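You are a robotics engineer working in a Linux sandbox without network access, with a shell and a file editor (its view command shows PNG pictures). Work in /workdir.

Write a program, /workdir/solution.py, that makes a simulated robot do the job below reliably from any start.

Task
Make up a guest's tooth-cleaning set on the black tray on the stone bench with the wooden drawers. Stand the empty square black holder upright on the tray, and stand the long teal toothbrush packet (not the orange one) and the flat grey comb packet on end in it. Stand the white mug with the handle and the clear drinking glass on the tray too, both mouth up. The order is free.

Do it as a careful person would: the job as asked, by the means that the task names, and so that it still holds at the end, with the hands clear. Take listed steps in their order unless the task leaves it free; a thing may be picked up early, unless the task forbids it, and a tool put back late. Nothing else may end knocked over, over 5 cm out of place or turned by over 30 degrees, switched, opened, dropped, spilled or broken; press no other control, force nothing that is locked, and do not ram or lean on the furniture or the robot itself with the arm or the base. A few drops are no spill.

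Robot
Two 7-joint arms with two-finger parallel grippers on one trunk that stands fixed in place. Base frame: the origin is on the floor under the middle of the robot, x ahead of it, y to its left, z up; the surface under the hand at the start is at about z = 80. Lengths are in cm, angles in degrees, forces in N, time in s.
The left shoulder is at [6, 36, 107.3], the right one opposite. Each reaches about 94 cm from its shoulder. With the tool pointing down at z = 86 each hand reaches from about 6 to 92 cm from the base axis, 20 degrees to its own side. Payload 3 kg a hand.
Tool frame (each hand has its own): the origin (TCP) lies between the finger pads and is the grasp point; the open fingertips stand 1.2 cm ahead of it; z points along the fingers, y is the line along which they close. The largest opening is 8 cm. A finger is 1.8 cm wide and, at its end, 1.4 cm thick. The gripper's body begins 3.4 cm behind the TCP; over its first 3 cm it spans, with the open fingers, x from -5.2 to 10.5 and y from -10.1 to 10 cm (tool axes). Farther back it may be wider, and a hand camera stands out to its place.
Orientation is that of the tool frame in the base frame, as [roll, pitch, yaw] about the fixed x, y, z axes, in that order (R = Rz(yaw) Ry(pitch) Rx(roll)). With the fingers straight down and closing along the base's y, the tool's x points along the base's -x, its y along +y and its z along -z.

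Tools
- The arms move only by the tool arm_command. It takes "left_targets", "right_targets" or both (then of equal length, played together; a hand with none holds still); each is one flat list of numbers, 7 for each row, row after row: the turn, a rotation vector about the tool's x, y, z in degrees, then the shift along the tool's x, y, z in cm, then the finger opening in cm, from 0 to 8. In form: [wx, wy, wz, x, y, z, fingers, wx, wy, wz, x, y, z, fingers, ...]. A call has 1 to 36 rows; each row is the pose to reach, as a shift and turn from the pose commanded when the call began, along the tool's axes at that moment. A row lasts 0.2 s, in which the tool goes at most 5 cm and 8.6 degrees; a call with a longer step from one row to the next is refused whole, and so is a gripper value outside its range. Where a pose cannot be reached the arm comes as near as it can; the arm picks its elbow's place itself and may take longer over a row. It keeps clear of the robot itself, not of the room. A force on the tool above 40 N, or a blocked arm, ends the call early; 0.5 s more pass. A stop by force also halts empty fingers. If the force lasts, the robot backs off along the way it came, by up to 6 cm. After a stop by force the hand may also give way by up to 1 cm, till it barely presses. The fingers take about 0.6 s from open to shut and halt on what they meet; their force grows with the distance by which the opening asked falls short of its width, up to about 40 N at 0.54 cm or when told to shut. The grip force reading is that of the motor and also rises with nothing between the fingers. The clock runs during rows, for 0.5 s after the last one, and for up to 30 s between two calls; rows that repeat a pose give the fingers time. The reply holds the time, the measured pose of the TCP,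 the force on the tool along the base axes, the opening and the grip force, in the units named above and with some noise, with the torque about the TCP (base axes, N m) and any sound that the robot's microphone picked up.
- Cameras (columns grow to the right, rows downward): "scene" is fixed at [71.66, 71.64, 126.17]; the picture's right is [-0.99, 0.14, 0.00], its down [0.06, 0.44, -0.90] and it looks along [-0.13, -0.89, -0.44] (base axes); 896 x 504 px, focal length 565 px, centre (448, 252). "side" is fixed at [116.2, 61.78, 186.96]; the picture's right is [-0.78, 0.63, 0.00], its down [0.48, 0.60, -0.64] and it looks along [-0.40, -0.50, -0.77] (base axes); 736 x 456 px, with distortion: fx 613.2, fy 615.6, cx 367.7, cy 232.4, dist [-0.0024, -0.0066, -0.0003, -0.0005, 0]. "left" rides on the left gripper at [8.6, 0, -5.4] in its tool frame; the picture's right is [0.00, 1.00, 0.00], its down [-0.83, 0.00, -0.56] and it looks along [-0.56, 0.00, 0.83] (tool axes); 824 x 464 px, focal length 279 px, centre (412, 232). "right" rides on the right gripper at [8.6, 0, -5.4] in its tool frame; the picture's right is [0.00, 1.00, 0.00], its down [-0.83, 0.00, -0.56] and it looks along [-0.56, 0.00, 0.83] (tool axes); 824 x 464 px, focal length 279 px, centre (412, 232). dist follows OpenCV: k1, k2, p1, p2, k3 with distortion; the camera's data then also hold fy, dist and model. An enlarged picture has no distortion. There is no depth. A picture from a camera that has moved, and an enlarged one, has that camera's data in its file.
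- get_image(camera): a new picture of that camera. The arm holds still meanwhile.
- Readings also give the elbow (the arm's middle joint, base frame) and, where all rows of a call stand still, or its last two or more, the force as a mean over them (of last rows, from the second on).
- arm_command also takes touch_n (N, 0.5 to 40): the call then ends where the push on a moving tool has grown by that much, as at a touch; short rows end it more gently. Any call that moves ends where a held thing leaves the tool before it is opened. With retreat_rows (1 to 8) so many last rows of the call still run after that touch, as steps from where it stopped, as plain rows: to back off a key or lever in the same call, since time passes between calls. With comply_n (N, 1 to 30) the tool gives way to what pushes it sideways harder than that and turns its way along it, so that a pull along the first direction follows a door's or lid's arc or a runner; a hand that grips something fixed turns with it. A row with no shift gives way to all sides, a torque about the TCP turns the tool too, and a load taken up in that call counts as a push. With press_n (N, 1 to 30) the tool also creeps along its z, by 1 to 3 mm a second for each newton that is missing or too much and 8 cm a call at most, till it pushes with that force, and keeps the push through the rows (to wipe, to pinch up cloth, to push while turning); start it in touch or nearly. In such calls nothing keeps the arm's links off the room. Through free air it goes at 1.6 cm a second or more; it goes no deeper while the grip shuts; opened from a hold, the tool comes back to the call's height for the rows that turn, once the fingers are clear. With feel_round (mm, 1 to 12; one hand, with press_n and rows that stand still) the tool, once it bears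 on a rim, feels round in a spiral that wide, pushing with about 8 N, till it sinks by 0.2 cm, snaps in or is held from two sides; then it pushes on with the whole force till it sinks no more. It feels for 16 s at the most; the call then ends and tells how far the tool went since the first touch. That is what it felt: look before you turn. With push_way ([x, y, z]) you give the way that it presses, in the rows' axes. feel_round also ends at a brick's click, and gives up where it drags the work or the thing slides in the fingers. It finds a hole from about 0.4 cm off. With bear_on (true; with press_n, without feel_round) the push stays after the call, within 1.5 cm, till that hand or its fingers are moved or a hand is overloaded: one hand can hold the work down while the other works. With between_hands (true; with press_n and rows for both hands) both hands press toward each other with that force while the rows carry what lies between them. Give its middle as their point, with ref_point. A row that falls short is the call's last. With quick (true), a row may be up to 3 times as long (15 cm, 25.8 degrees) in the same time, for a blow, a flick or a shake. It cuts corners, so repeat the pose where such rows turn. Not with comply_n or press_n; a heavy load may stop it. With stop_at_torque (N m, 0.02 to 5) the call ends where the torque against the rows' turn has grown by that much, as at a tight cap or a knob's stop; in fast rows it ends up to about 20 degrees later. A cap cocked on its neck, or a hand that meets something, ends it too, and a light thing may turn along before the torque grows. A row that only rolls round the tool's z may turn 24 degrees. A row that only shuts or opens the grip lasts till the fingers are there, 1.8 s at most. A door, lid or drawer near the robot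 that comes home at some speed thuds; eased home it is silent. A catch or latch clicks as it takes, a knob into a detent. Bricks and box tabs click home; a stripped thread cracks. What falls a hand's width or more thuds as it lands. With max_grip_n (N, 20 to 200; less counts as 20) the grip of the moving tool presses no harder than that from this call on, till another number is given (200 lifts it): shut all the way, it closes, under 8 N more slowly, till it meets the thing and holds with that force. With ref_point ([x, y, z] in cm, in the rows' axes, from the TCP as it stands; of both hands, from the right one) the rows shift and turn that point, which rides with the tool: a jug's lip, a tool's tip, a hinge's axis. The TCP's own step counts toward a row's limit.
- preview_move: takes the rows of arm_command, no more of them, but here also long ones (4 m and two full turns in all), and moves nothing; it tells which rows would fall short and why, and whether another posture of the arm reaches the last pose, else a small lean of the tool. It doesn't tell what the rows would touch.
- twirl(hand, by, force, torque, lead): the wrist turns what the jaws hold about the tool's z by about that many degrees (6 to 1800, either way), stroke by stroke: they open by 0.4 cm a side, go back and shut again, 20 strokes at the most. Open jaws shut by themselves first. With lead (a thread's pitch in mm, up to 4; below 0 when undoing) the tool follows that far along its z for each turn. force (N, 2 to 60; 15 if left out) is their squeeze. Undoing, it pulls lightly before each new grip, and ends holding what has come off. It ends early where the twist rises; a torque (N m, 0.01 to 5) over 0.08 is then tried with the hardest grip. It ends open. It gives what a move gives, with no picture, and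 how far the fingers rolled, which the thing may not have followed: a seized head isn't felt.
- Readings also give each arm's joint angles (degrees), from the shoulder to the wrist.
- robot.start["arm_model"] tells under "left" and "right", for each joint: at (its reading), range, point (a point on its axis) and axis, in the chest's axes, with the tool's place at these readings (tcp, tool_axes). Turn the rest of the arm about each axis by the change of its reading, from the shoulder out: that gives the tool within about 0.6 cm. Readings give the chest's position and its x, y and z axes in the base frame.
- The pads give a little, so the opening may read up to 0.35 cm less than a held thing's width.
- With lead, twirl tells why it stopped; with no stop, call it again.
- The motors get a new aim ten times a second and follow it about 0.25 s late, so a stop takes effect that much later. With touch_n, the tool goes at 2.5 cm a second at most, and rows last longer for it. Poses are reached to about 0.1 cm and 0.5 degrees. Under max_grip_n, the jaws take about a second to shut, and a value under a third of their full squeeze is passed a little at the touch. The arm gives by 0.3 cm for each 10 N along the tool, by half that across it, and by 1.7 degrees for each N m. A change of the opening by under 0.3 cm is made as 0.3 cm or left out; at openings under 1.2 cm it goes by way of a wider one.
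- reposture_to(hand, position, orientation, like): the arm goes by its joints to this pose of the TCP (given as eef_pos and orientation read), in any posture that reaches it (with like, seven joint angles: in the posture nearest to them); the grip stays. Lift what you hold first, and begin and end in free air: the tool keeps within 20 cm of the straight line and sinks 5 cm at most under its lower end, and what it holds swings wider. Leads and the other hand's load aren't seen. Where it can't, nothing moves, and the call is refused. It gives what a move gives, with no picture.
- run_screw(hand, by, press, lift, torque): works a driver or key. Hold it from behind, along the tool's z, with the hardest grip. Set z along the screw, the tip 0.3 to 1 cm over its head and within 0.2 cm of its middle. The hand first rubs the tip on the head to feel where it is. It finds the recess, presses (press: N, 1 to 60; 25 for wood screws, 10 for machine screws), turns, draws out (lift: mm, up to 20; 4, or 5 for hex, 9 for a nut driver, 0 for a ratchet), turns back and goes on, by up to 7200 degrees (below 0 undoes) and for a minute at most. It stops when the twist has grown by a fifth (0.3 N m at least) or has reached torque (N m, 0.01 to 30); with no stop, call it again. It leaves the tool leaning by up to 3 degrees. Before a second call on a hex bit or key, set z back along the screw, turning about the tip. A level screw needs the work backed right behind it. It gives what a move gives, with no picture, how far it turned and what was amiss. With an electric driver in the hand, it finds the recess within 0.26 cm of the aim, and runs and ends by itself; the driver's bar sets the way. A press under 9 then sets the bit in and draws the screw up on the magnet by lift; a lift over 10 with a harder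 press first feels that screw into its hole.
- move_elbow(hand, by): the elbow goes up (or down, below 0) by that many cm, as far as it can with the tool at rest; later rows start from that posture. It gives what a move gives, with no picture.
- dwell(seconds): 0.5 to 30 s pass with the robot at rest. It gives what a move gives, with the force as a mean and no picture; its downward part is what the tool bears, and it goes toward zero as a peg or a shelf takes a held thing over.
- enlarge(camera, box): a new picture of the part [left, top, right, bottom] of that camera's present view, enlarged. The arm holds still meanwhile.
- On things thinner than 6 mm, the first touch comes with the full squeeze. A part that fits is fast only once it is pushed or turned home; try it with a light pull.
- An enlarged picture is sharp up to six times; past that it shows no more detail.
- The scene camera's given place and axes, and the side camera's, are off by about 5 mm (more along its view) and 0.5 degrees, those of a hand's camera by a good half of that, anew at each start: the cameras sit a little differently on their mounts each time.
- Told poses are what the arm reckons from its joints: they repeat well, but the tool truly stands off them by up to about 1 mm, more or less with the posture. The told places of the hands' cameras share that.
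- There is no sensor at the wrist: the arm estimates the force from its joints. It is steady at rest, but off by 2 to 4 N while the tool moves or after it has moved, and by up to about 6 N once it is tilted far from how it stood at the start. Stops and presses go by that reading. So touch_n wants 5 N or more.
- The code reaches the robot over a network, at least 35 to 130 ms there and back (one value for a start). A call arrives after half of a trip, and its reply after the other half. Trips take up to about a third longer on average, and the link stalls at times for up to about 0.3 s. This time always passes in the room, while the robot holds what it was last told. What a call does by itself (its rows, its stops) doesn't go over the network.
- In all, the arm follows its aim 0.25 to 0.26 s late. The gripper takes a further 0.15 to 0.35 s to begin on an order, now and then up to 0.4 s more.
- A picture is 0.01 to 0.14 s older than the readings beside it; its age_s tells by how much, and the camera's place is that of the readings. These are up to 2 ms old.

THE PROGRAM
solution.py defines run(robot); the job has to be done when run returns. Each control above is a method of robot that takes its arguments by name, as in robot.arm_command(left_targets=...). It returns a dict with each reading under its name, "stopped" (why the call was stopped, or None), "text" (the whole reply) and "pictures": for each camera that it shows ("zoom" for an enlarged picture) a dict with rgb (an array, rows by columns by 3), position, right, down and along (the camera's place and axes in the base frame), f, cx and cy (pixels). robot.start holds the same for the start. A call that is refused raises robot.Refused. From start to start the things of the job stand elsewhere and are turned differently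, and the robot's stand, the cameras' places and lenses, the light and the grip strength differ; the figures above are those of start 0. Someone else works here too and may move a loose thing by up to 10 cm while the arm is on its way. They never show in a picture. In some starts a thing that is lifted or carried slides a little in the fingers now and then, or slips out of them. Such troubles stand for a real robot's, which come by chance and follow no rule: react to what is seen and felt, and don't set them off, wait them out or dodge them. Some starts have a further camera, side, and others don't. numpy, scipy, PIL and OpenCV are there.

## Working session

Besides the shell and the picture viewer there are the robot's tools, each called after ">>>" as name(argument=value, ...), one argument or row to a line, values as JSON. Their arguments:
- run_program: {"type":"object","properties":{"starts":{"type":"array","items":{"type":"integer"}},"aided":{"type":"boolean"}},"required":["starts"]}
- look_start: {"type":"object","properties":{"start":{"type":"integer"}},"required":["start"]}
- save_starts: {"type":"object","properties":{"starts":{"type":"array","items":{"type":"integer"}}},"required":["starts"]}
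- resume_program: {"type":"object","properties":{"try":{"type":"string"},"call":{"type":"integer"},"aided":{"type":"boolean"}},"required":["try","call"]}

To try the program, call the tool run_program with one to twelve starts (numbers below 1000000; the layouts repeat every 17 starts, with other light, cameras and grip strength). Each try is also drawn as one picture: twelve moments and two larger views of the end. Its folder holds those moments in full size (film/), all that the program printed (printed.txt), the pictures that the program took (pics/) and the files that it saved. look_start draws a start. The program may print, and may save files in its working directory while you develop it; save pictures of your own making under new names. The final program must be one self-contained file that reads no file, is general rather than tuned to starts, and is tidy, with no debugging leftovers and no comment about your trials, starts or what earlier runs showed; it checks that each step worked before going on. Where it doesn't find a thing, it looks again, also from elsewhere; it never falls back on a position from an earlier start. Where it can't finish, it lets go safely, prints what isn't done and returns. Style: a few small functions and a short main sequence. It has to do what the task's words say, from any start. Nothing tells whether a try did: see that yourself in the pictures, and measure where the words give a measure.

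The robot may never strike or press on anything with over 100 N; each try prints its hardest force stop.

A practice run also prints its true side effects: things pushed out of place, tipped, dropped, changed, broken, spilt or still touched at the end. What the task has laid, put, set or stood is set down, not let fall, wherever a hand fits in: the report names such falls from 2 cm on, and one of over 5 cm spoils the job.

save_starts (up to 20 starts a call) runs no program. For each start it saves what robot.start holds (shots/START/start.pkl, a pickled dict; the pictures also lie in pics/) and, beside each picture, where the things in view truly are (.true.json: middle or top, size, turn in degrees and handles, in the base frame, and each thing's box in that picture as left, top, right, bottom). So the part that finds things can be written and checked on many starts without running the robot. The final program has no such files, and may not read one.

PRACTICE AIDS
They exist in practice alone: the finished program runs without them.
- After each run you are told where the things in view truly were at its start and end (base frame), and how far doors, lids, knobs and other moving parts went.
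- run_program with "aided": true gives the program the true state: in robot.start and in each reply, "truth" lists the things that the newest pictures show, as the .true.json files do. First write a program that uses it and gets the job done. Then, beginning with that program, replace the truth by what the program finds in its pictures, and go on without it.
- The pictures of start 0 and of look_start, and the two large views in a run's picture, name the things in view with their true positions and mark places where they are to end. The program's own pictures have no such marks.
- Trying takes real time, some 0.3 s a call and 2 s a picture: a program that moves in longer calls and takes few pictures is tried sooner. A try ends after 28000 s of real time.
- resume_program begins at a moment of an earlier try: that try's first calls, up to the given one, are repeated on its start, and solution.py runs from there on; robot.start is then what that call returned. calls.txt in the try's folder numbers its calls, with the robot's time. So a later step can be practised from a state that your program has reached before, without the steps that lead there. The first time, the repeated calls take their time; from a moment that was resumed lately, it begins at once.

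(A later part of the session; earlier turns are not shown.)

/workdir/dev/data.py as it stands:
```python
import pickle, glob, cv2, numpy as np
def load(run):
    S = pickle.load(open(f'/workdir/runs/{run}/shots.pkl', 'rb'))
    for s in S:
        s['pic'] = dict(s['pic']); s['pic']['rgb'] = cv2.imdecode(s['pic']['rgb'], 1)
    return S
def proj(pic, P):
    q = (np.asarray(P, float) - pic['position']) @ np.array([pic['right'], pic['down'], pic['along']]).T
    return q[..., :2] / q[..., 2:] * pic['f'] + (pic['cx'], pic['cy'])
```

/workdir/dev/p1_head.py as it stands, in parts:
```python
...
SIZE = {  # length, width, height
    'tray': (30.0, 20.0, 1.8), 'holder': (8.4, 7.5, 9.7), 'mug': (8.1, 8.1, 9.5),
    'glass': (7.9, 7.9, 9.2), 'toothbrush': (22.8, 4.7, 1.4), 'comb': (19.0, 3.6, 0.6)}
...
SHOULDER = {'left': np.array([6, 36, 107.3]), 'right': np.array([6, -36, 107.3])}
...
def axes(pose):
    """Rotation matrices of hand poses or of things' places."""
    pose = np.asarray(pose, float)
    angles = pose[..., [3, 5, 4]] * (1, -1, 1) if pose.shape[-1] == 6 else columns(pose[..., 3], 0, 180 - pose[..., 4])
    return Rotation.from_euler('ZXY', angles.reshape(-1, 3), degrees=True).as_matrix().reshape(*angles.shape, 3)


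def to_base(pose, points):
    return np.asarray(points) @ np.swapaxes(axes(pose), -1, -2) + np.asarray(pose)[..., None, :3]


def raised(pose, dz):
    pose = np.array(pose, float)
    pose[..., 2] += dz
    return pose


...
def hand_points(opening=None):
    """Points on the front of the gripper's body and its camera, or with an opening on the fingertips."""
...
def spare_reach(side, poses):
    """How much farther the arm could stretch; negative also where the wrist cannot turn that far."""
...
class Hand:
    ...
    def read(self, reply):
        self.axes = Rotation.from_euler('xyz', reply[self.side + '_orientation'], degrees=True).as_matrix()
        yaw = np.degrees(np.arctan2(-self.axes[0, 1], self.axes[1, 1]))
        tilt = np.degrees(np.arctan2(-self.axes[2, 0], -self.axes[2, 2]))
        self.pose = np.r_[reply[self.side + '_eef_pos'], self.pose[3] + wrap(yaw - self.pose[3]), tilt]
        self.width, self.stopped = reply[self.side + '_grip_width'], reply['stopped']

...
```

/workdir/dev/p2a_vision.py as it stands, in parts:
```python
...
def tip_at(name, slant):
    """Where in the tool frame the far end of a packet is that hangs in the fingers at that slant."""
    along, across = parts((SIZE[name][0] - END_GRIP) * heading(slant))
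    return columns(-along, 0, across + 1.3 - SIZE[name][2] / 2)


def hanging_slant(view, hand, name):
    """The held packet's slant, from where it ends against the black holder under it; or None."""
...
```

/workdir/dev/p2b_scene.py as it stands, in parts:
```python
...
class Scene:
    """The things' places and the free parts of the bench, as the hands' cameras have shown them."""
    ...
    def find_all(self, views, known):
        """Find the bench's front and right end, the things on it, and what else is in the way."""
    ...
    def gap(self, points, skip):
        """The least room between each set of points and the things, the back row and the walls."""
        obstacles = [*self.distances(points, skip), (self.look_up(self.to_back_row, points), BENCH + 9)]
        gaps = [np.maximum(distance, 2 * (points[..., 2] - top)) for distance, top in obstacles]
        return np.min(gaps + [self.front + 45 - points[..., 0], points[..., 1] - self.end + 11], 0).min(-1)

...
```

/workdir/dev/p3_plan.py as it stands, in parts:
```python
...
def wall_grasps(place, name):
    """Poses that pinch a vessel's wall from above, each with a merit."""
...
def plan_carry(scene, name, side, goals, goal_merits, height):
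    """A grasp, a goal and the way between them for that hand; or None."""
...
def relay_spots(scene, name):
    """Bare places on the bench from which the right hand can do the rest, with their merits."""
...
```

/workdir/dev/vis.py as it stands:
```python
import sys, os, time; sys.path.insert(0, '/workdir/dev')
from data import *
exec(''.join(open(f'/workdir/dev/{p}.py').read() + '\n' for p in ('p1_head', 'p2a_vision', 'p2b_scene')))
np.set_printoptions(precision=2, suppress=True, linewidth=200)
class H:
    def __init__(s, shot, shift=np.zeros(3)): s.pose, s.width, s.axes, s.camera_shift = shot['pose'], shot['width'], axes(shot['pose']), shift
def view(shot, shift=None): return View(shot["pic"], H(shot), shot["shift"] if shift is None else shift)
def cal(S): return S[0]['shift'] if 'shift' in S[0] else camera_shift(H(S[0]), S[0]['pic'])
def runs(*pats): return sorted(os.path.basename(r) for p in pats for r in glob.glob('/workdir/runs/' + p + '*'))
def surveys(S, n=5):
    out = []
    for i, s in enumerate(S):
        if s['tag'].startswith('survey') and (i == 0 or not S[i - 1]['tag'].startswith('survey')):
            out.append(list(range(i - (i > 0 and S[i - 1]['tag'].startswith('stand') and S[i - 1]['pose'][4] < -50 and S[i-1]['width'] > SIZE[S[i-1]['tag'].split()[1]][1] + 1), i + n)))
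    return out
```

>>> run_program(
  starts=[130,131,132,133,134,135,136,137,138,139],
  aided=true,
)

```text
start 130: the program ran to its end; ended at 395 s after 182 calls; force stops 0; side effects: none; picture: runs/019_start130/film.png
truly, at the start (base frame, cm): amenity holder middle [76.0, 8.0, 84.8], turned -180.0 degrees; amenity tray top [65.3, -48.7, 80.3], turned -109.0 degrees; toothbrush packet middle [68.6, 24.9, 80.7], turned -88.0 degrees; spare amenity holder top [76.0, 8.0, 80.4], turned -180.0 degrees; comb packet middle [65.0, 16.0, 80.3], turned -90.0 degrees; tooth mug middle [71.4, -8.4, 84.7], turned -100.0 degrees; tumbler middle [57.9, 1.6, 84.6], turned 12.0 degrees; amenity tray middle [65.3, -48.7, 80.9], turned -109.0 degrees; blue-banded cup's bag middle [89.0, -18.0, 84.8]; blue-banded cup middle [89.0, -18.0, 84.2], turned 30.0 degrees
truly, at the end (base frame, cm): amenity holder middle [58.7, -43.4, 85.2], turned -170.0 degrees; amenity tray top [65.3, -48.7, 80.3], turned -109.0 degrees; toothbrush packet middle [58.8, -46.5, 90.9], turned 10.0 degrees; spare amenity holder top [58.7, -43.4, 80.8], turned -170.0 degrees; comb packet middle [58.8, -44.3, 89.3], turned 10.0 degrees; tooth mug middle [74.0, -49.8, 85.1], turned -101.0 degrees; tumbler middle [63.8, -52.0, 85.0], turned 12.0 degrees; amenity tray middle [65.3, -48.7, 80.9], turned -109.0 degrees
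truly, parts that move: comb drawer slides from 0 (shut) to 380 (open) mm: 0 at the start, 0 to 0 on the way, 0 at the end; cup drawer slides from 0 (shut) to 380 (open) mm: 0 at the start, 0 to 0 on the way, 0 at the end; spare soap pump slides from 0 (shut) to 13 (open) mm: -0 at the start, -0 to -0 on the way, -0 at the end; dental kit drawer slides from 0 (shut) to 380 (open) mm: 0 at the start, 0 to 0 on the way, 0 at the end; tissue drawer slides from 0 (shut) to 380 (open) mm: 0 at the start, 0 to 0 on the way, 0 at the end
Not done: glass

start 131: the program ran to its end; ended at 294 s after 137 calls; force stops 0; side effects: none; picture: runs/019_start131/film.png
truly, at the start (base frame, cm): amenity holder middle [76.0, 13.0, 84.8], turned 180.0 degrees; amenity tray top [66.3, -33.4, 80.3], turned -103.0 degrees; toothbrush packet middle [64.5, 26.7, 80.7], turned -91.0 degrees; spare amenity holder top [76.0, 13.0, 80.4], turned 180.0 degrees; comb packet middle [65.0, 21.0, 80.3], turned -90.0 degrees; tooth mug middle [74.2, 1.0, 84.7], turned 180.0 degrees; tumbler middle [70.9, -11.8, 84.6], turned -1.0 degrees; amenity tray middle [66.3, -33.4, 80.9], turned -103.0 degrees; blue-banded cup's bag middle [89.0, -13.1, 84.8]; blue-banded cup middle [89.0, -13.0, 84.2], turned 30.0 degrees; comb drawer middle [73.6, -34.2, 66.5], slid to 0.0 (shut 0.0, open 38.0)
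truly, at the end (base frame, cm): amenity holder middle [59.1, -28.7, 85.2], turned -179.0 degrees; amenity tray top [66.3, -33.4, 80.3], turned -103.0 degrees; toothbrush packet middle [58.5, -31.6, 92.2], turned 1.0 degrees; spare amenity holder top [59.1, -28.7, 80.8], turned -179.0 degrees; comb packet middle [58.7, -25.9, 90.3], turned 3.0 degrees; tooth mug middle [63.5, -37.4, 85.1], turned -179.0 degrees; tumbler middle [75.3, -31.8, 85.0], turned -2.0 degrees; amenity tray middle [66.3, -33.4, 80.9], turned -103.0 degrees
truly, parts that move: comb drawer slides from 0 (shut) to 380 (open) mm: 0 at the start, 0 to 0 on the way, 0 at the end; spare soap pump slides from 0 (shut) to 13 (open) mm: -0 at the start, -0 to -0 on the way, -0 at the end; cup drawer slides from 0 (shut) to 380 (open) mm: 0 at the start, 0 to 0 on the way, 0 at the end; dental kit drawer slides from 0 (shut) to 380 (open) mm: 0 at the start, 0 to 0 on the way, 0 at the end; tissue drawer slides from 0 (shut) to 380 (open) mm: 0 at the start, 0 to 0 on the way, 0 at the end
The set is made up.

start 132: the program ran to its end; ended at 298 s after 136 calls; force stops 0; side effects: none; picture: runs/019_start132/film.png
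truly, at the start (base frame, cm): amenity holder middle [76.0, 3.0, 84.8], turned -180.0 degrees; amenity tray top [69.4, -48.3, 80.3], turned 64.0 degrees; toothbrush packet middle [68.0, 19.0, 80.7], turned -90.0 degrees; spare amenity holder top [76.0, 3.0, 80.4], turned -180.0 degrees; comb packet middle [65.0, 11.0, 80.3], turned -90.0 degrees; tooth mug middle [74.2, -9.0, 84.7], turned 180.0 degrees; tumbler middle [59.3, -3.0, 84.6], turned -62.0 degrees; amenity tray middle [69.4, -48.3, 80.9], turned 64.0 degrees; shower cap packet middle [88.0, 25.5, 80.5]
truly, at the end (base frame, cm): amenity holder middle [63.6, -41.9, 85.2], turned -140.0 degrees; amenity tray top [69.4, -48.3, 80.3], turned 64.0 degrees; toothbrush packet middle [65.2, -44.3, 92.2], turned 40.0 degrees; spare amenity holder top [63.6, -41.9, 80.8], turned -140.0 degrees; comb packet middle [61.9, -39.4, 90.3], turned 39.0 degrees; tooth mug middle [76.5, -48.5, 85.1], turned 164.0 degrees; tumbler middle [67.9, -51.1, 85.0], turned -64.0 degrees; amenity tray middle [69.4, -48.3, 80.9], turned 64.0 degrees
truly, parts that move: comb drawer slides from 0 (shut) to 380 (open) mm: 0 at the start, 0 to 0 on the way, 0 at the end; cup drawer slides from 0 (shut) to 380 (open) mm: 0 at the start, 0 to 0 on the way, 0 at the end; spare soap pump slides from 0 (shut) to 13 (open) mm: -0 at the start, -0 to -0 on the way, -0 at the end; dental kit drawer slides from 0 (shut) to 380 (open) mm: 0 at the start, 0 to 0 on the way, 0 at the end; tissue drawer slides from 0 (shut) to 380 (open) mm: 0 at the start, 0 to 0 on the way, 0 at the end
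The set is made up.

start 133: the program ran to its end; ended at 356 s after 163 calls; force stops 0; side effects: none; picture: runs/019_start133/film.png
truly, at the start (base frame, cm): amenity holder middle [76.0, 13.0, 84.8], turned -180.0 degrees; amenity tray top [65.2, -27.2, 80.3], turned -162.0 degrees; toothbrush packet middle [68.0, 29.0, 80.7], turned -90.0 degrees; comb packet middle [65.0, 21.0, 80.3], turned -90.0 degrees; tooth mug middle [72.9, -0.1, 84.7], turned -77.0 degrees; tumbler middle [59.1, -2.8, 84.6], turned 84.0 degrees; amenity tray middle [65.2, -27.2, 80.9], turned -162.0 degrees; blue-banded cup's bag middle [89.0, -13.0, 84.8]; blue-banded cup middle [89.0, -13.0, 84.2], turned 30.0 degrees; comb drawer middle [73.6, -34.1, 66.5], slid to 0.0 (shut 0.0, open 38.0)
truly, at the end (base frame, cm): amenity holder middle [59.9, -20.5, 85.2], turned -160.0 degrees; amenity tray top [65.2, -27.2, 80.3], turned -162.0 degrees; toothbrush packet middle [61.0, -23.1, 92.2], turned 20.0 degrees; spare amenity holder top [59.9, -20.5, 80.8], turned -160.0 degrees; comb packet middle [59.0, -17.7, 90.3], turned 21.0 degrees; tooth mug middle [69.2, -27.2, 85.1], turned -74.0 degrees; tumbler middle [64.4, -35.5, 85.0], turned 84.0 degrees; amenity tray middle [65.2, -27.2, 80.9], turned -162.0 degrees
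truly, parts that move: comb drawer slides from 0 (shut) to 380 (open) mm: 0 at the start, 0 to 0 on the way, 0 at the end; cup drawer slides from 0 (shut) to 380 (open) mm: 0 at the start, 0 to 0 on the way, 0 at the end; spare soap pump slides from 0 (shut) to 13 (open) mm: -0 at the start, -0 to -0 on the way, -0 at the end; dental kit drawer slides from 0 (shut) to 380 (open) mm: 0 at the start, 0 to 0 on the way, 0 at the end; tissue drawer slides from 0 (shut) to 380 (open) mm: 0 at the start, 0 to 0 on the way, 0 at the end
The set is made up.

start 134: the program ran to its end; ended at 383 s after 178 calls; force stops 0; side effects: none; picture: runs/019_start134/film.png
truly, at the start (base frame, cm): amenity holder middle [81.0, 13.0, 84.8], turned 180.0 degrees; amenity tray top [76.7, -34.2, 80.3], turned 111.0 degrees; toothbrush packet middle [73.0, 29.0, 80.7], turned -90.0 degrees; spare amenity holder top [81.0, 13.0, 80.4], turned 180.0 degrees; comb packet middle [66.5, 21.1, 80.3], turned -85.0 degrees; tooth mug middle [79.2, 1.0, 84.7], turned 180.0 degrees; tumbler middle [64.3, 3.5, 84.6], turned -42.0 degrees; amenity tray middle [76.7, -34.2, 80.9], turned 111.0 degrees; blue-banded cup's bag middle [94.0, -13.1, 84.8]; blue-banded cup middle [94.0, -13.0, 84.2], turned 30.0 degrees
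truly, at the end (base frame, cm): amenity holder middle [68.0, -34.3, 85.2], turned -149.0 degrees; amenity tray top [76.7, -34.2, 80.3], turned 111.0 degrees; toothbrush packet middle [69.0, -37.1, 92.2], turned -149.0 degrees; spare amenity holder top [68.0, -34.3, 80.8], turned -149.0 degrees; comb packet middle [66.4, -31.8, 90.3], turned 30.0 degrees; tooth mug middle [81.2, -28.1, 85.1], turned -178.0 degrees; tumbler middle [77.9, -38.1, 85.0], turned -37.0 degrees; amenity tray middle [76.7, -34.2, 80.9], turned 111.0 degrees
truly, parts that move: comb drawer slides from 0 (shut) to 380 (open) mm: 0 at the start, 0 to 0 on the way, 0 at the end; cup drawer slides from 0 (shut) to 380 (open) mm: 0 at the start, 0 to 0 on the way, 0 at the end; spare soap pump slides from 0 (shut) to 13 (open) mm: -0 at the start, -0 to -0 on the way, -0 at the end; dental kit drawer slides from 0 (shut) to 380 (open) mm: 0 at the start, 0 to 0 on the way, 0 at the end; tissue drawer slides from 0 (shut) to 380 (open) mm: 0 at the start, 0 to 0 on the way, 0 at the end
The set is made up.

start 135: the program ran to its end; ended at 302 s after 140 calls; force stops 0; side effects: none; picture: runs/019_start135/film.png
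truly, at the start (base frame, cm): amenity holder middle [76.0, 3.0, 84.8], turned -180.0 degrees; amenity tray top [71.8, -47.7, 80.3], turned -117.0 degrees; toothbrush packet middle [68.0, 19.0, 80.7], turned -90.0 degrees; spare amenity holder top [76.0, 3.0, 80.4], turned -180.0 degrees; comb packet middle [65.0, 11.0, 80.3], turned -90.0 degrees; tooth mug middle [74.2, -9.0, 84.7], turned 180.0 degrees; tumbler middle [61.3, 0.8, 84.6], turned 104.0 degrees; shower cap packet middle [88.0, 25.5, 80.5]; amenity tray middle [71.8, -47.7, 80.9], turned -117.0 degrees; toothbrush packet middle [94.0, 12.0, 80.7], turned -88.0 degrees; spare soap pump middle [103.5, 4.1, 98.4], slid to -0.0 (shut 0.0, open 1.3); pump collar middle [104.0, 4.0, 88.5], turned -85.0 degrees; blue-banded cup's bag middle [89.0, -23.0, 84.8]; blue-banded cup middle [89.0, -23.0, 84.2], turned 30.0 degrees; green-banded cup's bag middle [90.0, -10.9, 84.8]; green-banded cup middle [90.0, -11.0, 84.2], turned 100.0 degrees
truly, at the end (base frame, cm): amenity holder middle [65.9, -41.2, 85.2], turned -140.0 degrees; amenity tray top [71.8, -47.7, 80.3], turned -117.0 degrees; toothbrush packet middle [67.4, -43.8, 92.2], turned 40.0 degrees; spare amenity holder top [65.9, -41.2, 80.8], turned -140.0 degrees; comb packet middle [63.8, -39.4, 90.3], turned 39.0 degrees; tooth mug middle [79.4, -47.5, 85.1], turned 149.0 degrees; tumbler middle [70.2, -50.7, 85.0], turned 103.0 degrees; amenity tray middle [71.8, -47.7, 80.9], turned -117.0 degrees
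truly, parts that move: spare soap pump slides from 0 (shut) to 13 (open) mm: -0 at the start, -0 to -0 on the way, -0 at the end; cup drawer slides from 0 (shut) to 380 (open) mm: 0 at the start, 0 to 0 on the way, 0 at the end; dental kit drawer slides from 0 (shut) to 380 (open) mm: 0 at the start, 0 to 0 on the way, 0 at the end; tissue drawer slides from 0 (shut) to 380 (open) mm: 0 at the start, 0 to 0 on the way, 0 at the end; comb drawer slides from 0 (shut) to 380 (open) mm: 0 at the start, 0 to 0 on the way, 0 at the end
The set is made up.

start 136: the program ran to its end; ended at 157 s after 70 calls; force stops 0; side effects: none; picture: runs/019_start136/film.png
truly, at the start (base frame, cm): amenity holder middle [81.0, 8.0, 84.8], turned 180.0 degrees; amenity tray top [76.3, -47.1, 80.3], turned -41.0 degrees; toothbrush packet middle [73.0, 24.0, 80.7], turned -90.0 degrees; spare amenity holder top [81.0, 8.0, 80.4], turned 180.0 degrees; comb packet middle [70.0, 16.0, 80.3], turned -90.0 degrees; tooth mug middle [80.4, -12.5, 84.7], turned 15.0 degrees; tumbler middle [62.8, -2.3, 84.6], turned 54.0 degrees; amenity tray middle [76.3, -47.1, 80.9], turned -41.0 degrees
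truly, at the end (base frame, cm): amenity holder middle [88.0, 9.4, 84.8], turned 179.0 degrees; amenity tray top [76.3, -47.1, 80.3], turned -41.0 degrees; toothbrush packet middle [73.0, 24.0, 80.7], turned -90.0 degrees; spare amenity holder top [88.0, 9.4, 80.4], turned 179.0 degrees; comb packet middle [70.0, 16.0, 80.3], turned -90.0 degrees; tooth mug middle [68.7, -49.6, 85.1], turned 55.0 degrees; tumbler middle [78.4, -49.5, 85.0], turned 53.0 degrees; amenity tray middle [76.3, -47.1, 80.9], turned -41.0 degrees
truly, parts that move: spare soap pump slides from 0 (shut) to 13 (open) mm: -0 at the start, -0 to -0 on the way, -0 at the end; comb drawer slides from 0 (shut) to 380 (open) mm: 0 at the start, 0 to 0 on the way, 0 at the end; cup drawer slides from 0 (shut) to 380 (open) mm: 0 at the start, 0 to 0 on the way, 0 at the end
Not done: holder, toothbrush, comb

start 137: the program ran to its end; ended at 357 s after 161 calls; force stops 0; side effects: none; picture: runs/019_start137/film.png
truly, at the start (base frame, cm): amenity holder middle [76.0, 13.0, 84.8], turned -180.0 degrees; amenity tray top [74.3, -38.3, 80.3], turned -68.0 degrees; toothbrush packet middle [68.0, 29.0, 80.7], turned -90.0 degrees; spare amenity holder top [76.0, 13.0, 80.4], turned -180.0 degrees; comb packet middle [65.0, 21.0, 80.3], turned -90.0 degrees; tooth mug middle [71.6, -9.6, 84.7], turned 4.0 degrees; tumbler middle [61.2, 7.0, 84.6], turned -151.0 degrees; amenity tray middle [74.3, -38.3, 80.9], turned -68.0 degrees; blue-banded cup's bag middle [89.0, -13.0, 84.8]; blue-banded cup middle [89.0, -13.0, 84.2], turned 30.0 degrees; shower cap packet middle [88.0, 35.5, 80.5]; green-banded cup's bag middle [90.0, -0.9, 84.8]; toothbrush packet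 middle [94.0, 22.0, 80.7], turned -88.0 degrees; green-banded cup middle [90.0, -1.0, 84.2], turned 100.0 degrees; cup drawer middle [73.6, 8.0, 66.5], slid to 0.0 (shut 0.0, open 38.0); spare soap pump middle [103.5, 14.1, 98.4], slid to -0.0 (shut 0.0, open 1.3)
truly, at the end (base frame, cm): amenity holder middle [65.8, -38.6, 85.2], turned -150.0 degrees; amenity tray top [74.3, -38.3, 80.3], turned -68.0 degrees; toothbrush packet middle [66.9, -41.3, 92.2], turned 30.0 degrees; spare amenity holder top [65.8, -38.6, 80.8], turned -150.0 degrees; comb packet middle [64.1, -36.2, 90.3], turned 28.0 degrees; tooth mug middle [82.2, -33.3, 85.1], turned -39.0 degrees; tumbler middle [75.5, -42.2, 85.0], turned -153.0 degrees; amenity tray middle [74.3, -38.3, 80.9], turned -68.0 degrees
truly, parts that move: cup drawer slides from 0 (shut) to 380 (open) mm: 0 at the start, 0 to 0 on the way, 0 at the end; spare soap pump slides from 0 (shut) to 13 (open) mm: -0 at the start, -0 to -0 on the way, -0 at the end; comb drawer slides from 0 (shut) to 380 (open) mm: 0 at the start, 0 to 0 on the way, 0 at the end; dental kit drawer slides from 0 (shut) to 380 (open) mm: 0 at the start, 0 to 0 on the way, 0 at the end; tissue drawer slides from 0 (shut) to 380 (open) mm: 0 at the start, 0 to 0 on the way, 0 at the end
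The set is made up.

start 138: the program ran to its end; ended at 331 s after 153 calls; force stops 0; side effects: none; picture: runs/019_start138/film.png
truly, at the start (base frame, cm): amenity holder middle [76.0, 3.0, 84.8], turned -180.0 degrees; amenity tray top [64.7, -28.7, 80.3], turned 84.0 degrees; toothbrush packet middle [68.0, 19.0, 80.7], turned -90.0 degrees; spare amenity holder top [76.0, 3.0, 80.4], turned -180.0 degrees; comb packet middle [65.0, 13.5, 80.3], turned 90.0 degrees; tooth mug middle [74.2, -9.0, 84.7], turned 180.0 degrees; tumbler middle [61.6, 0.4, 84.6], turned 72.0 degrees; amenity tray middle [64.7, -28.7, 80.9], turned 84.0 degrees; blue-banded cup's bag middle [89.0, -23.0, 84.8]; blue-banded cup middle [89.0, -23.0, 84.2], turned 30.0 degrees; green-banded cup middle [90.0, -11.0, 84.2], turned 100.0 degrees; green-banded cup's bag middle [90.0, -10.9, 84.8]; comb drawer middle [73.6, -44.1, 66.5], slid to 0.0 (shut 0.0, open 38.0)
truly, at the end (base frame, cm): amenity holder middle [57.1, -24.6, 85.2], turned -160.0 degrees; amenity tray top [64.7, -28.7, 80.3], turned 84.0 degrees; toothbrush packet middle [57.9, -27.4, 92.2], turned 20.0 degrees; spare amenity holder top [57.1, -24.6, 80.8], turned -160.0 degrees; comb packet middle [56.1, -22.0, 90.3], turned -160.0 degrees; tooth mug middle [71.9, -26.4, 85.1], turned -179.0 degrees; tumbler middle [64.3, -31.8, 85.0], turned 75.0 degrees; amenity tray middle [64.7, -28.7, 80.9], turned 84.0 degrees
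truly, parts that move: comb drawer slides from 0 (shut) to 380 (open) mm: 0 at the start, 0 to 0 on the way, 0 at the end; cup drawer slides from 0 (shut) to 380 (open) mm: 0 at the start, 0 to 0 on the way, 0 at the end; spare soap pump slides from 0 (shut) to 13 (open) mm: -0 at the start, -0 to -0 on the way, -0 at the end; dental kit drawer slides from 0 (shut) to 380 (open) mm: 0 at the start, 0 to 0 on the way, 0 at the end; tissue drawer slides from 0 (shut) to 380 (open) mm: 0 at the start, 0 to 0 on the way, 0 at the end
The set is made up.

start 139: the program ran to its end; ended at 418 s after 196 calls; force stops 0; side effects: none; picture: runs/019_start139/film.png
truly, at the start (base frame, cm): amenity holder middle [76.0, 13.0, 84.8], turned -180.0 degrees; amenity tray top [72.2, -33.5, 80.3], turned 109.0 degrees; toothbrush packet middle [68.0, 29.0, 80.7], turned -90.0 degrees; spare amenity holder top [76.0, 13.0, 80.4], turned -180.0 degrees; comb packet middle [65.0, 21.0, 80.3], turned -90.0 degrees; tooth mug middle [72.4, -4.1, 84.7], turned -50.0 degrees; tumbler middle [57.9, -0.5, 84.6], turned -2.0 degrees; amenity tray middle [72.2, -33.5, 80.9], turned 109.0 degrees; green-banded cup's bag middle [90.0, -0.9, 84.8]; green-banded cup middle [90.0, -1.0, 84.2], turned 100.0 degrees; toothbrush packet middle [94.0, 22.0, 80.7], turned -88.0 degrees; spare soap pump middle [103.5, 14.1, 98.4], slid to -0.0 (shut 0.0, open 1.3); shower cap packet middle [88.0, 35.5, 80.5]; pump collar middle [104.0, 14.0, 88.5], turned -85.0 degrees; cup drawer middle [73.6, 8.0, 66.5], slid to 0.0 (shut 0.0, open 38.0); hand wash bottle middle [104.0, 14.0, 87.5], turned -85.0 degrees
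truly, at the end (base frame, cm): amenity holder middle [63.7, -33.8, 85.2], turned -148.0 degrees; amenity tray top [72.2, -33.5, 80.3], turned 109.0 degrees; toothbrush packet middle [65.0, -36.5, 90.6], turned 32.0 degrees; comb packet middle [63.2, -33.7, 89.8], turned 32.0 degrees; tooth mug middle [80.1, -29.3, 85.1], turned -48.0 degrees; tumbler middle [73.1, -36.6, 85.0], turned -1.0 degrees; amenity tray middle [72.2, -33.5, 80.9], turned 109.0 degrees
truly, parts that move: spare soap pump slides from 0 (shut) to 13 (open) mm: -0 at the start, -0 to -0 on the way, -0 at the end; cup drawer slides from 0 (shut) to 380 (open) mm: 0 at the start, 0 to 0 on the way, 0 at the end; comb drawer slides from 0 (shut) to 380 (open) mm: 0 at the start, 0 to 0 on the way, 0 at the end; dental kit drawer slides from 0 (shut) to 380 (open) mm: 0 at the start, 0 to 0 on the way, 0 at the end; tissue drawer slides from 0 (shut) to 380 (open) mm: 0 at the start, 0 to 0 on the way, 0 at the end
The set is made up.
```

```bash
cd /workdir; for s in 136 130 139; do echo == $s; cut -c1-200 runs/019_start$s/log.txt | grep -v "again.*\] \[" | tail -14; done
```

```text
== 136
   lower 0.02
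   take True 0.57 37.3
   lower 0.27
survey 13 58.0 -61.0 tr 0.37 0.7/0 | ho 0.34 0.2/0 | mu 0.39 0.2/1 | gl 0.43 0.2/0 | to 0.30 0.2/0 | co 0.33 0.3/0 16.4s
STEP carry right glass grasp [62.6 -6.1 87.8  0.   0. ] goal [ 78.4 -49.1  85.    0.    0. ] z 88.9 0.9s
   lower -0.04
   take True 0.39 87.2
   lower 0.44
survey 21 58.0 -61.0 tr 0.35 0.6/0 | ho 0.32 0.3/1 | mu 0.38 0.3/1 | gl 0.32 0.3/0 | to 0.31 0.2/0 | co 0.36 0.4/0 12.0s
STEP carry right holder grasp [80.7  4.3 88.3 -1.1 24. ] goal [ 78.7 -38.7  85.2 140.    0. ] z 89.1 0.6s
   again 21 holder [0.07 0.31] MOVED
   take False 2.97 129.4
survey 27 58.0 -61.0 tr 0.34 0.6/0 | ho 0.31 0.1/0 | mu 0.39 0.2/0 | gl 0.32 0.3/0 | to 0.41 0.1/0 | co 0.46 0.3/0 6.3s
NO PLAN ['holder', 'toothbrush', 'comb']
== 130
   take True 4.62 277.8
   slant 46 14.25 90 -76.0
   lower 0.04
   lower 0.35
survey 53 53.0 -61.0 tr 0.18 0.3/0 | ho 0.21 0.2/0 | mu 0.30 0.4/1 | gl 0.16 0.3/0 | to* 0.38 0.2/0 tilt 88 | co 0.42 0.3/0 7.5s
STEP stand_packet right comb grasp [58.  15.8 81.5 -0.4 14. ] goal [ 66.5 -25.   99.5  95.  -76. ] z 84.5 0.0s
   lower 0.02
   take True 3.49 342.0
   slant 56 19.0 93 -76.0
   slant 57 19.0 89 -71.4
   lower 0.02
   lower 0.22
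survey 64 53.0 -62.0 tr 0.19 0.2/0 | ho 0.22 0.4/1 | mu 0.32 0.4/0 | gl 0.16 LEAN 9 1.8/0 BAD | to* 0.29 0.1/0 tilt 62 | co* 0.27 1.1/0 tilt 63 6.3s
NO PLAN ['glass']
== 139
   slant 50 4.25 99 -76.1
   slant 51 None 109 -85.7
   slant 52 5.5 99 -75.8
   slant 53 24.5 108 -84.7
   move failed right [57.35 16.41 86.18  7.8   8.3 ] [57.5 21.  84.4  0.1 14. ] stopped in row 14 (right hand): the held thing left the tool; the commanded pose is now th []
survey 59 53.0 -56.0 tr 0.28 0.3/0 | ho 0.19 0.4/1 | mu 0.33 0.2/1 | gl 0.25 0.3/0 | to* 0.40 0.4/0 tilt 57 | co 0.44 0.3/0 5.9s
STEP stand_packet right comb grasp [56.7 14.9 81.5  7.5 14. ] goal [ 61.2 -14.2  99.5 125.  -76. ] z 84.5 0.0s
   lower -0.05
   take True 3.48 365.2
   slant 62 15.75 90 -75.9
   lower -0.06
   lower 0.4
survey 69 53.0 -56.0 tr 0.26 0.3/1 | ho 0.17 0.3/1 | mu 0.31 0.2/1 | gl 0.24 0.3/0 | to* 0.27 0.2/0 tilt 58 | co* 0.26 0.1/0 tilt 72 6.6s
DONE []
```

```bash
cd /workdir; cat > dev/mshow.py <<'E'
import pickle,cv2,numpy as np,sys,glob
L=[];C={}
for a in sys.argv[1:]:
    run,i=a.split(':'); f=glob.glob(f'/workdir/runs/{run}*/shots.pkl')[0]
    S=C.setdefault(f,None) or pickle.load(open(f,'rb')); C[f]=S
    im=cv2.imdecode(S[int(i)]['pic']['rgb'],1)[...,::-1].copy(); im=cv2.resize(im,(800,450),interpolation=cv2.INTER_AREA); cv2.putText(im,a,(5,20),0,.6,(0,255,255),1); L.append(im)
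while len(L)%2: L.append(L[0]*0)
cv2.imwrite('/tmp/v.png',np.vstack([np.hstack(L[i:i+2]) for i in range(0,len(L),2)]))
E
python3 dev/mshow.py 019_start139:50 019_start139:51 019_start139:53 019_start130:57 019_start130:62 019_start136:22
```

```text
(no output)
```

View /tmp/v.png

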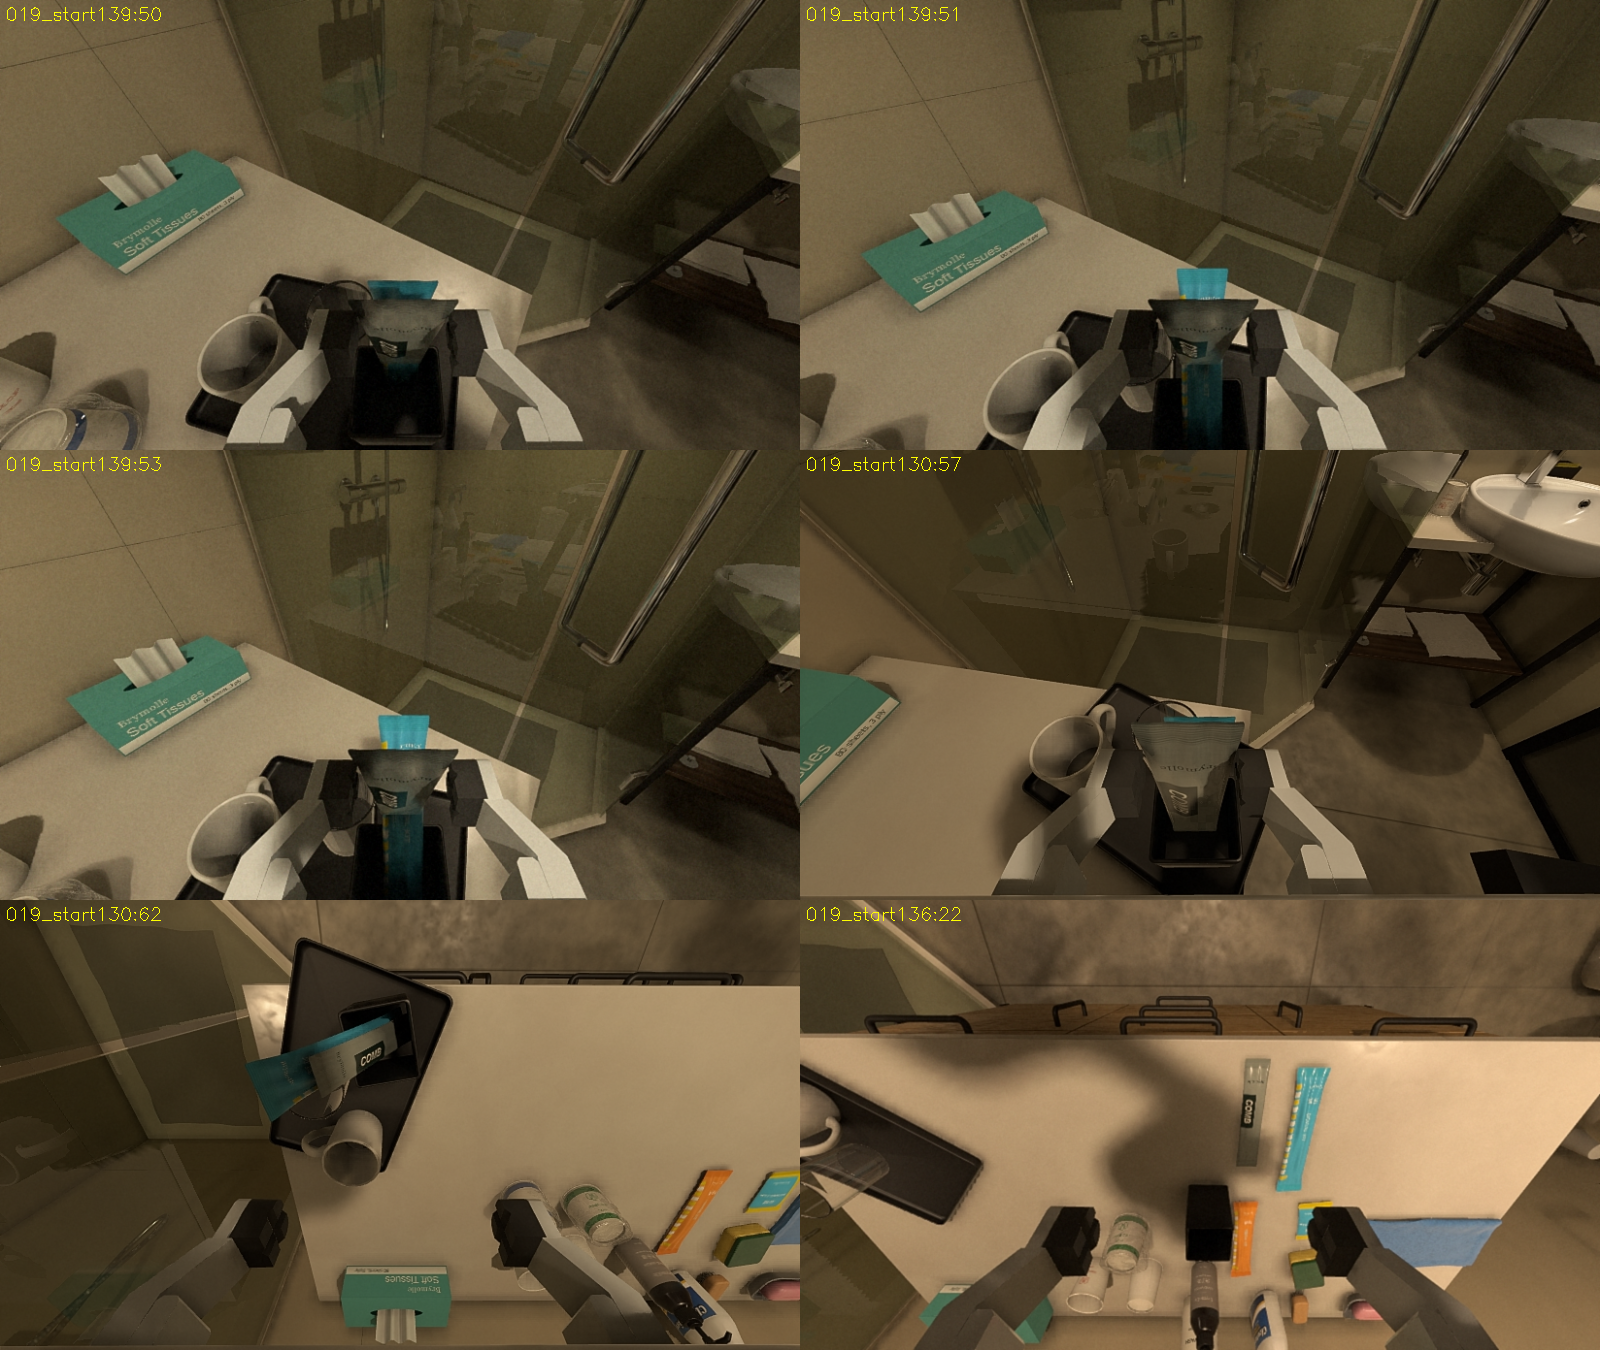

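```bash
cd /workdir/dev; export OMP_NUM_THREADS=1; cat > t3.py <<'E'
exec(open('/workdir/dev/vis.py').read()); exec(open('/workdir/dev/p3_plan.py').read())
S=load('019_start136'); sc=Scene({}); g=surveys(S)[-1]; sc.find_all([view(S[i]) for i in g],{}); print(sc.places, sc.front)
name='holder'; start=sc.places[name]
for side in SHOULDER:
    G,m=wall_grasps(start,name); body=sc.gap(to_base(G,hand_points()),name); tips=sc.gap(to_base(G,hand_points(3.0)),name); reach=np.minimum(spare_reach(side,G),spare_reach(side,raised(G,9)))
    o=np.argsort(-np.minimum(np.minimum(body-.6,tips-.2),reach))[:5]; print(side); print(np.c_[G,body,tips,reach][o])
sp,m=relay_spots(sc,name); print(len(sp),sp[:3])
print(plan_carry(sc,name,'left',sp,m,4.3))
E
python3 t3.py; cat > ev_slant.py <<'E'
exec(open('/workdir/dev/vis.py').read())
import os
F='/workdir/dev/slant_shots.pkl'; D=pickle.load(open(F,'rb')) if os.path.exists(F) else {}
for run in runs('01[4-9]','02','03'):
    if run in D or not os.path.exists(f'/workdir/runs/{run}/shots.pkl'): continue
    S=pickle.load(open(f'/workdir/runs/{run}/shots.pkl','rb')); D[run]=[(i,s) for i,s in enumerate(S) if s['tag'].startswith('insert') and s['tag'].split()[1] in s['seen']]
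pickle.dump(D,open(F,'wb'))
R=[]
for run,L in D.items():
    for i,s in L:
        s=dict(s); s['pic']=dict(s['pic'],rgb=cv2.imdecode(s['pic']['rgb'],1)); n=s['tag'].split()[1]
        e=hanging_slant(view(s),H(s),n); rel=(s['places'][n][:3]-s['pose'][:3])@axes(s['pose']); d=s['raw'][n]['tilt']-90
        c=np.degrees(np.arctan2(rel[2]-1.3+SIZE[n][2]/2,-rel[0])); t=min((90+s['pose'][4]+d,90+s['pose'][4]-d),key=lambda t:abs(t-c))
        tip=rel+SIZE[n][0]/2*np.array([-np.cos(np.radians(t)),0,np.sin(np.radians(t))])
        if e is None or abs(e-t)>2: print(run,i,n,e,round(t,1),rel)
        if e is not None: R.append((n=='comb',t,e-t,*(tip_at(n,e)-tip)))
R=np.array(R)
for c in (0,1):
    for lo,hi in ((0,16),(16,40)):
        r=R[(R[:,0]==c)&(R[:,1]>=lo)&(R[:,1]<hi)]; print(c,lo,len(r),'mean',r[:,2:].mean(0),'sd',r[:,2:].std(0))
E
python3 ev_slant.py
```

```text
{'tray': array([ 75.29, -46.46,  80.9 ,  47.82,   0.  ,   0.  ]), 'mug': array([ 67.39, -51.04,  85.15,  55.01,   0.  ,   0.  ]), 'glass': array([ 78.09, -49.48,  85.  ,   0.  ,   0.  ,   0.  ]), 'holder': array([87.89,  9.33, 84.85, -0.46,  0.  ,  0.  ]), 'toothbrush': array([72.93, 24.14, 80.7 ,  0.39,  0.  ,  0.  ]), 'comb': array([69.72, 16.  , 80.3 , -0.34,  0.  ,  0.  ])} 58.0
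left
[[  87.92   12.88   89.02 -180.46  -36.      3.51   -0.28    4.03]
 [  87.92   12.88   89.02   -0.46   36.      3.51   -0.28    4.03]
 [  87.92   12.88   88.3    -0.46   24.      3.4    -0.28    1.35]
 [  87.92   12.88   88.3  -180.46  -24.      3.4    -0.28    1.35]
 [  87.86    5.78   89.02 -180.46  -36.      3.51   -0.38    1.69]]
right
[[ 87.86   5.78  89.02 179.54 -36.     3.51  -0.38  -3.43]
 [ 87.86   5.78  89.02  -0.46  36.     3.51  -0.38  -3.43]
 [ 83.89   9.36  89.02  89.54  36.    -0.37   4.73  -5.74]
 [ 87.86   5.78  88.3   -0.46  24.     3.4   -0.38  -6.02]
 [ 87.86   5.78  88.3  179.54 -24.     3.4   -0.38  -6.02]]
30 [[ 70.    -8.    84.85  -0.46   0.     0.  ]
 [ 70.   -10.    84.85  -0.46   0.     0.  ]
 [ 70.   -12.    84.85  -0.46   0.     0.  ]]
None
014_start46 32 toothbrush 16.0 14.0 [-8.34  0.06  3.53]
014_start49 39 toothbrush 16.0 14.0 [-8.27  0.1   3.13]
014_start49 40 toothbrush 15.75 17.9 [-8.27  0.03  3.11]
014_start54 49 comb 16.0 13.9 [-6.74 -0.04  2.93]
015_start58 50 comb 16.0 13.9 [-6.77 -0.13  2.97]
015_start58 51 comb 15.75 17.9 [-6.71 -0.08  2.95]
015_start63 44 toothbrush 18.5 20.6 [-8.34  0.04  4.02]
016_start100 39 toothbrush 21.75 24.5 [-8.03  0.03  4.11]
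016_start109 57 comb 16.0 13.9 [-6.55  0.06  2.99]
016_start109 58 comb 16.0 18.3 [-6.53  0.04  2.93]
017_start112 71 comb 16.5 14.4 [-6.53  0.09  3.07]
017_start121 57 comb 17.5 20.2 [-6.21  0.07  3.77]
017_start121 58 comb None 20.4 [-6.18  0.05  3.75]
017_start121 59 comb 16.75 21.0 [-6.22  0.03  3.79]
018_start127 49 comb 15.75 13.7 [-6.78 -0.08  2.98]
018_start128 49 comb 16.0 13.8 [-6.86 -0.06  2.89]
019_start130 56 comb 19.0 17.0 [-6.56 -0.04  3.4 ]
019_start139 50 comb 4.25 22.9 [-6.51 -0.02  4.1 ]
019_start139 51 comb None 23.3 [-6.61 -0.04  4.01]
019_start139 52 comb 5.5 23.2 [-6.55  0.04  4.02]
0 0 50 mean [ 0.3   0.03 -0.05 -0.21] sd [0.84 0.3  0.09 0.25]
0 16 37 mean [-0.42 -0.   -0.01 -0.43] sd [1.1  0.26 0.06 0.29]
1 0 53 mean [1.15 0.05 0.03 0.1 ] sd [0.61 0.2  0.07 0.17]
1 16 37 mean [-1.03 -0.14 -0.01 -0.45] sd [4.31 0.35 0.05 1.22]
```

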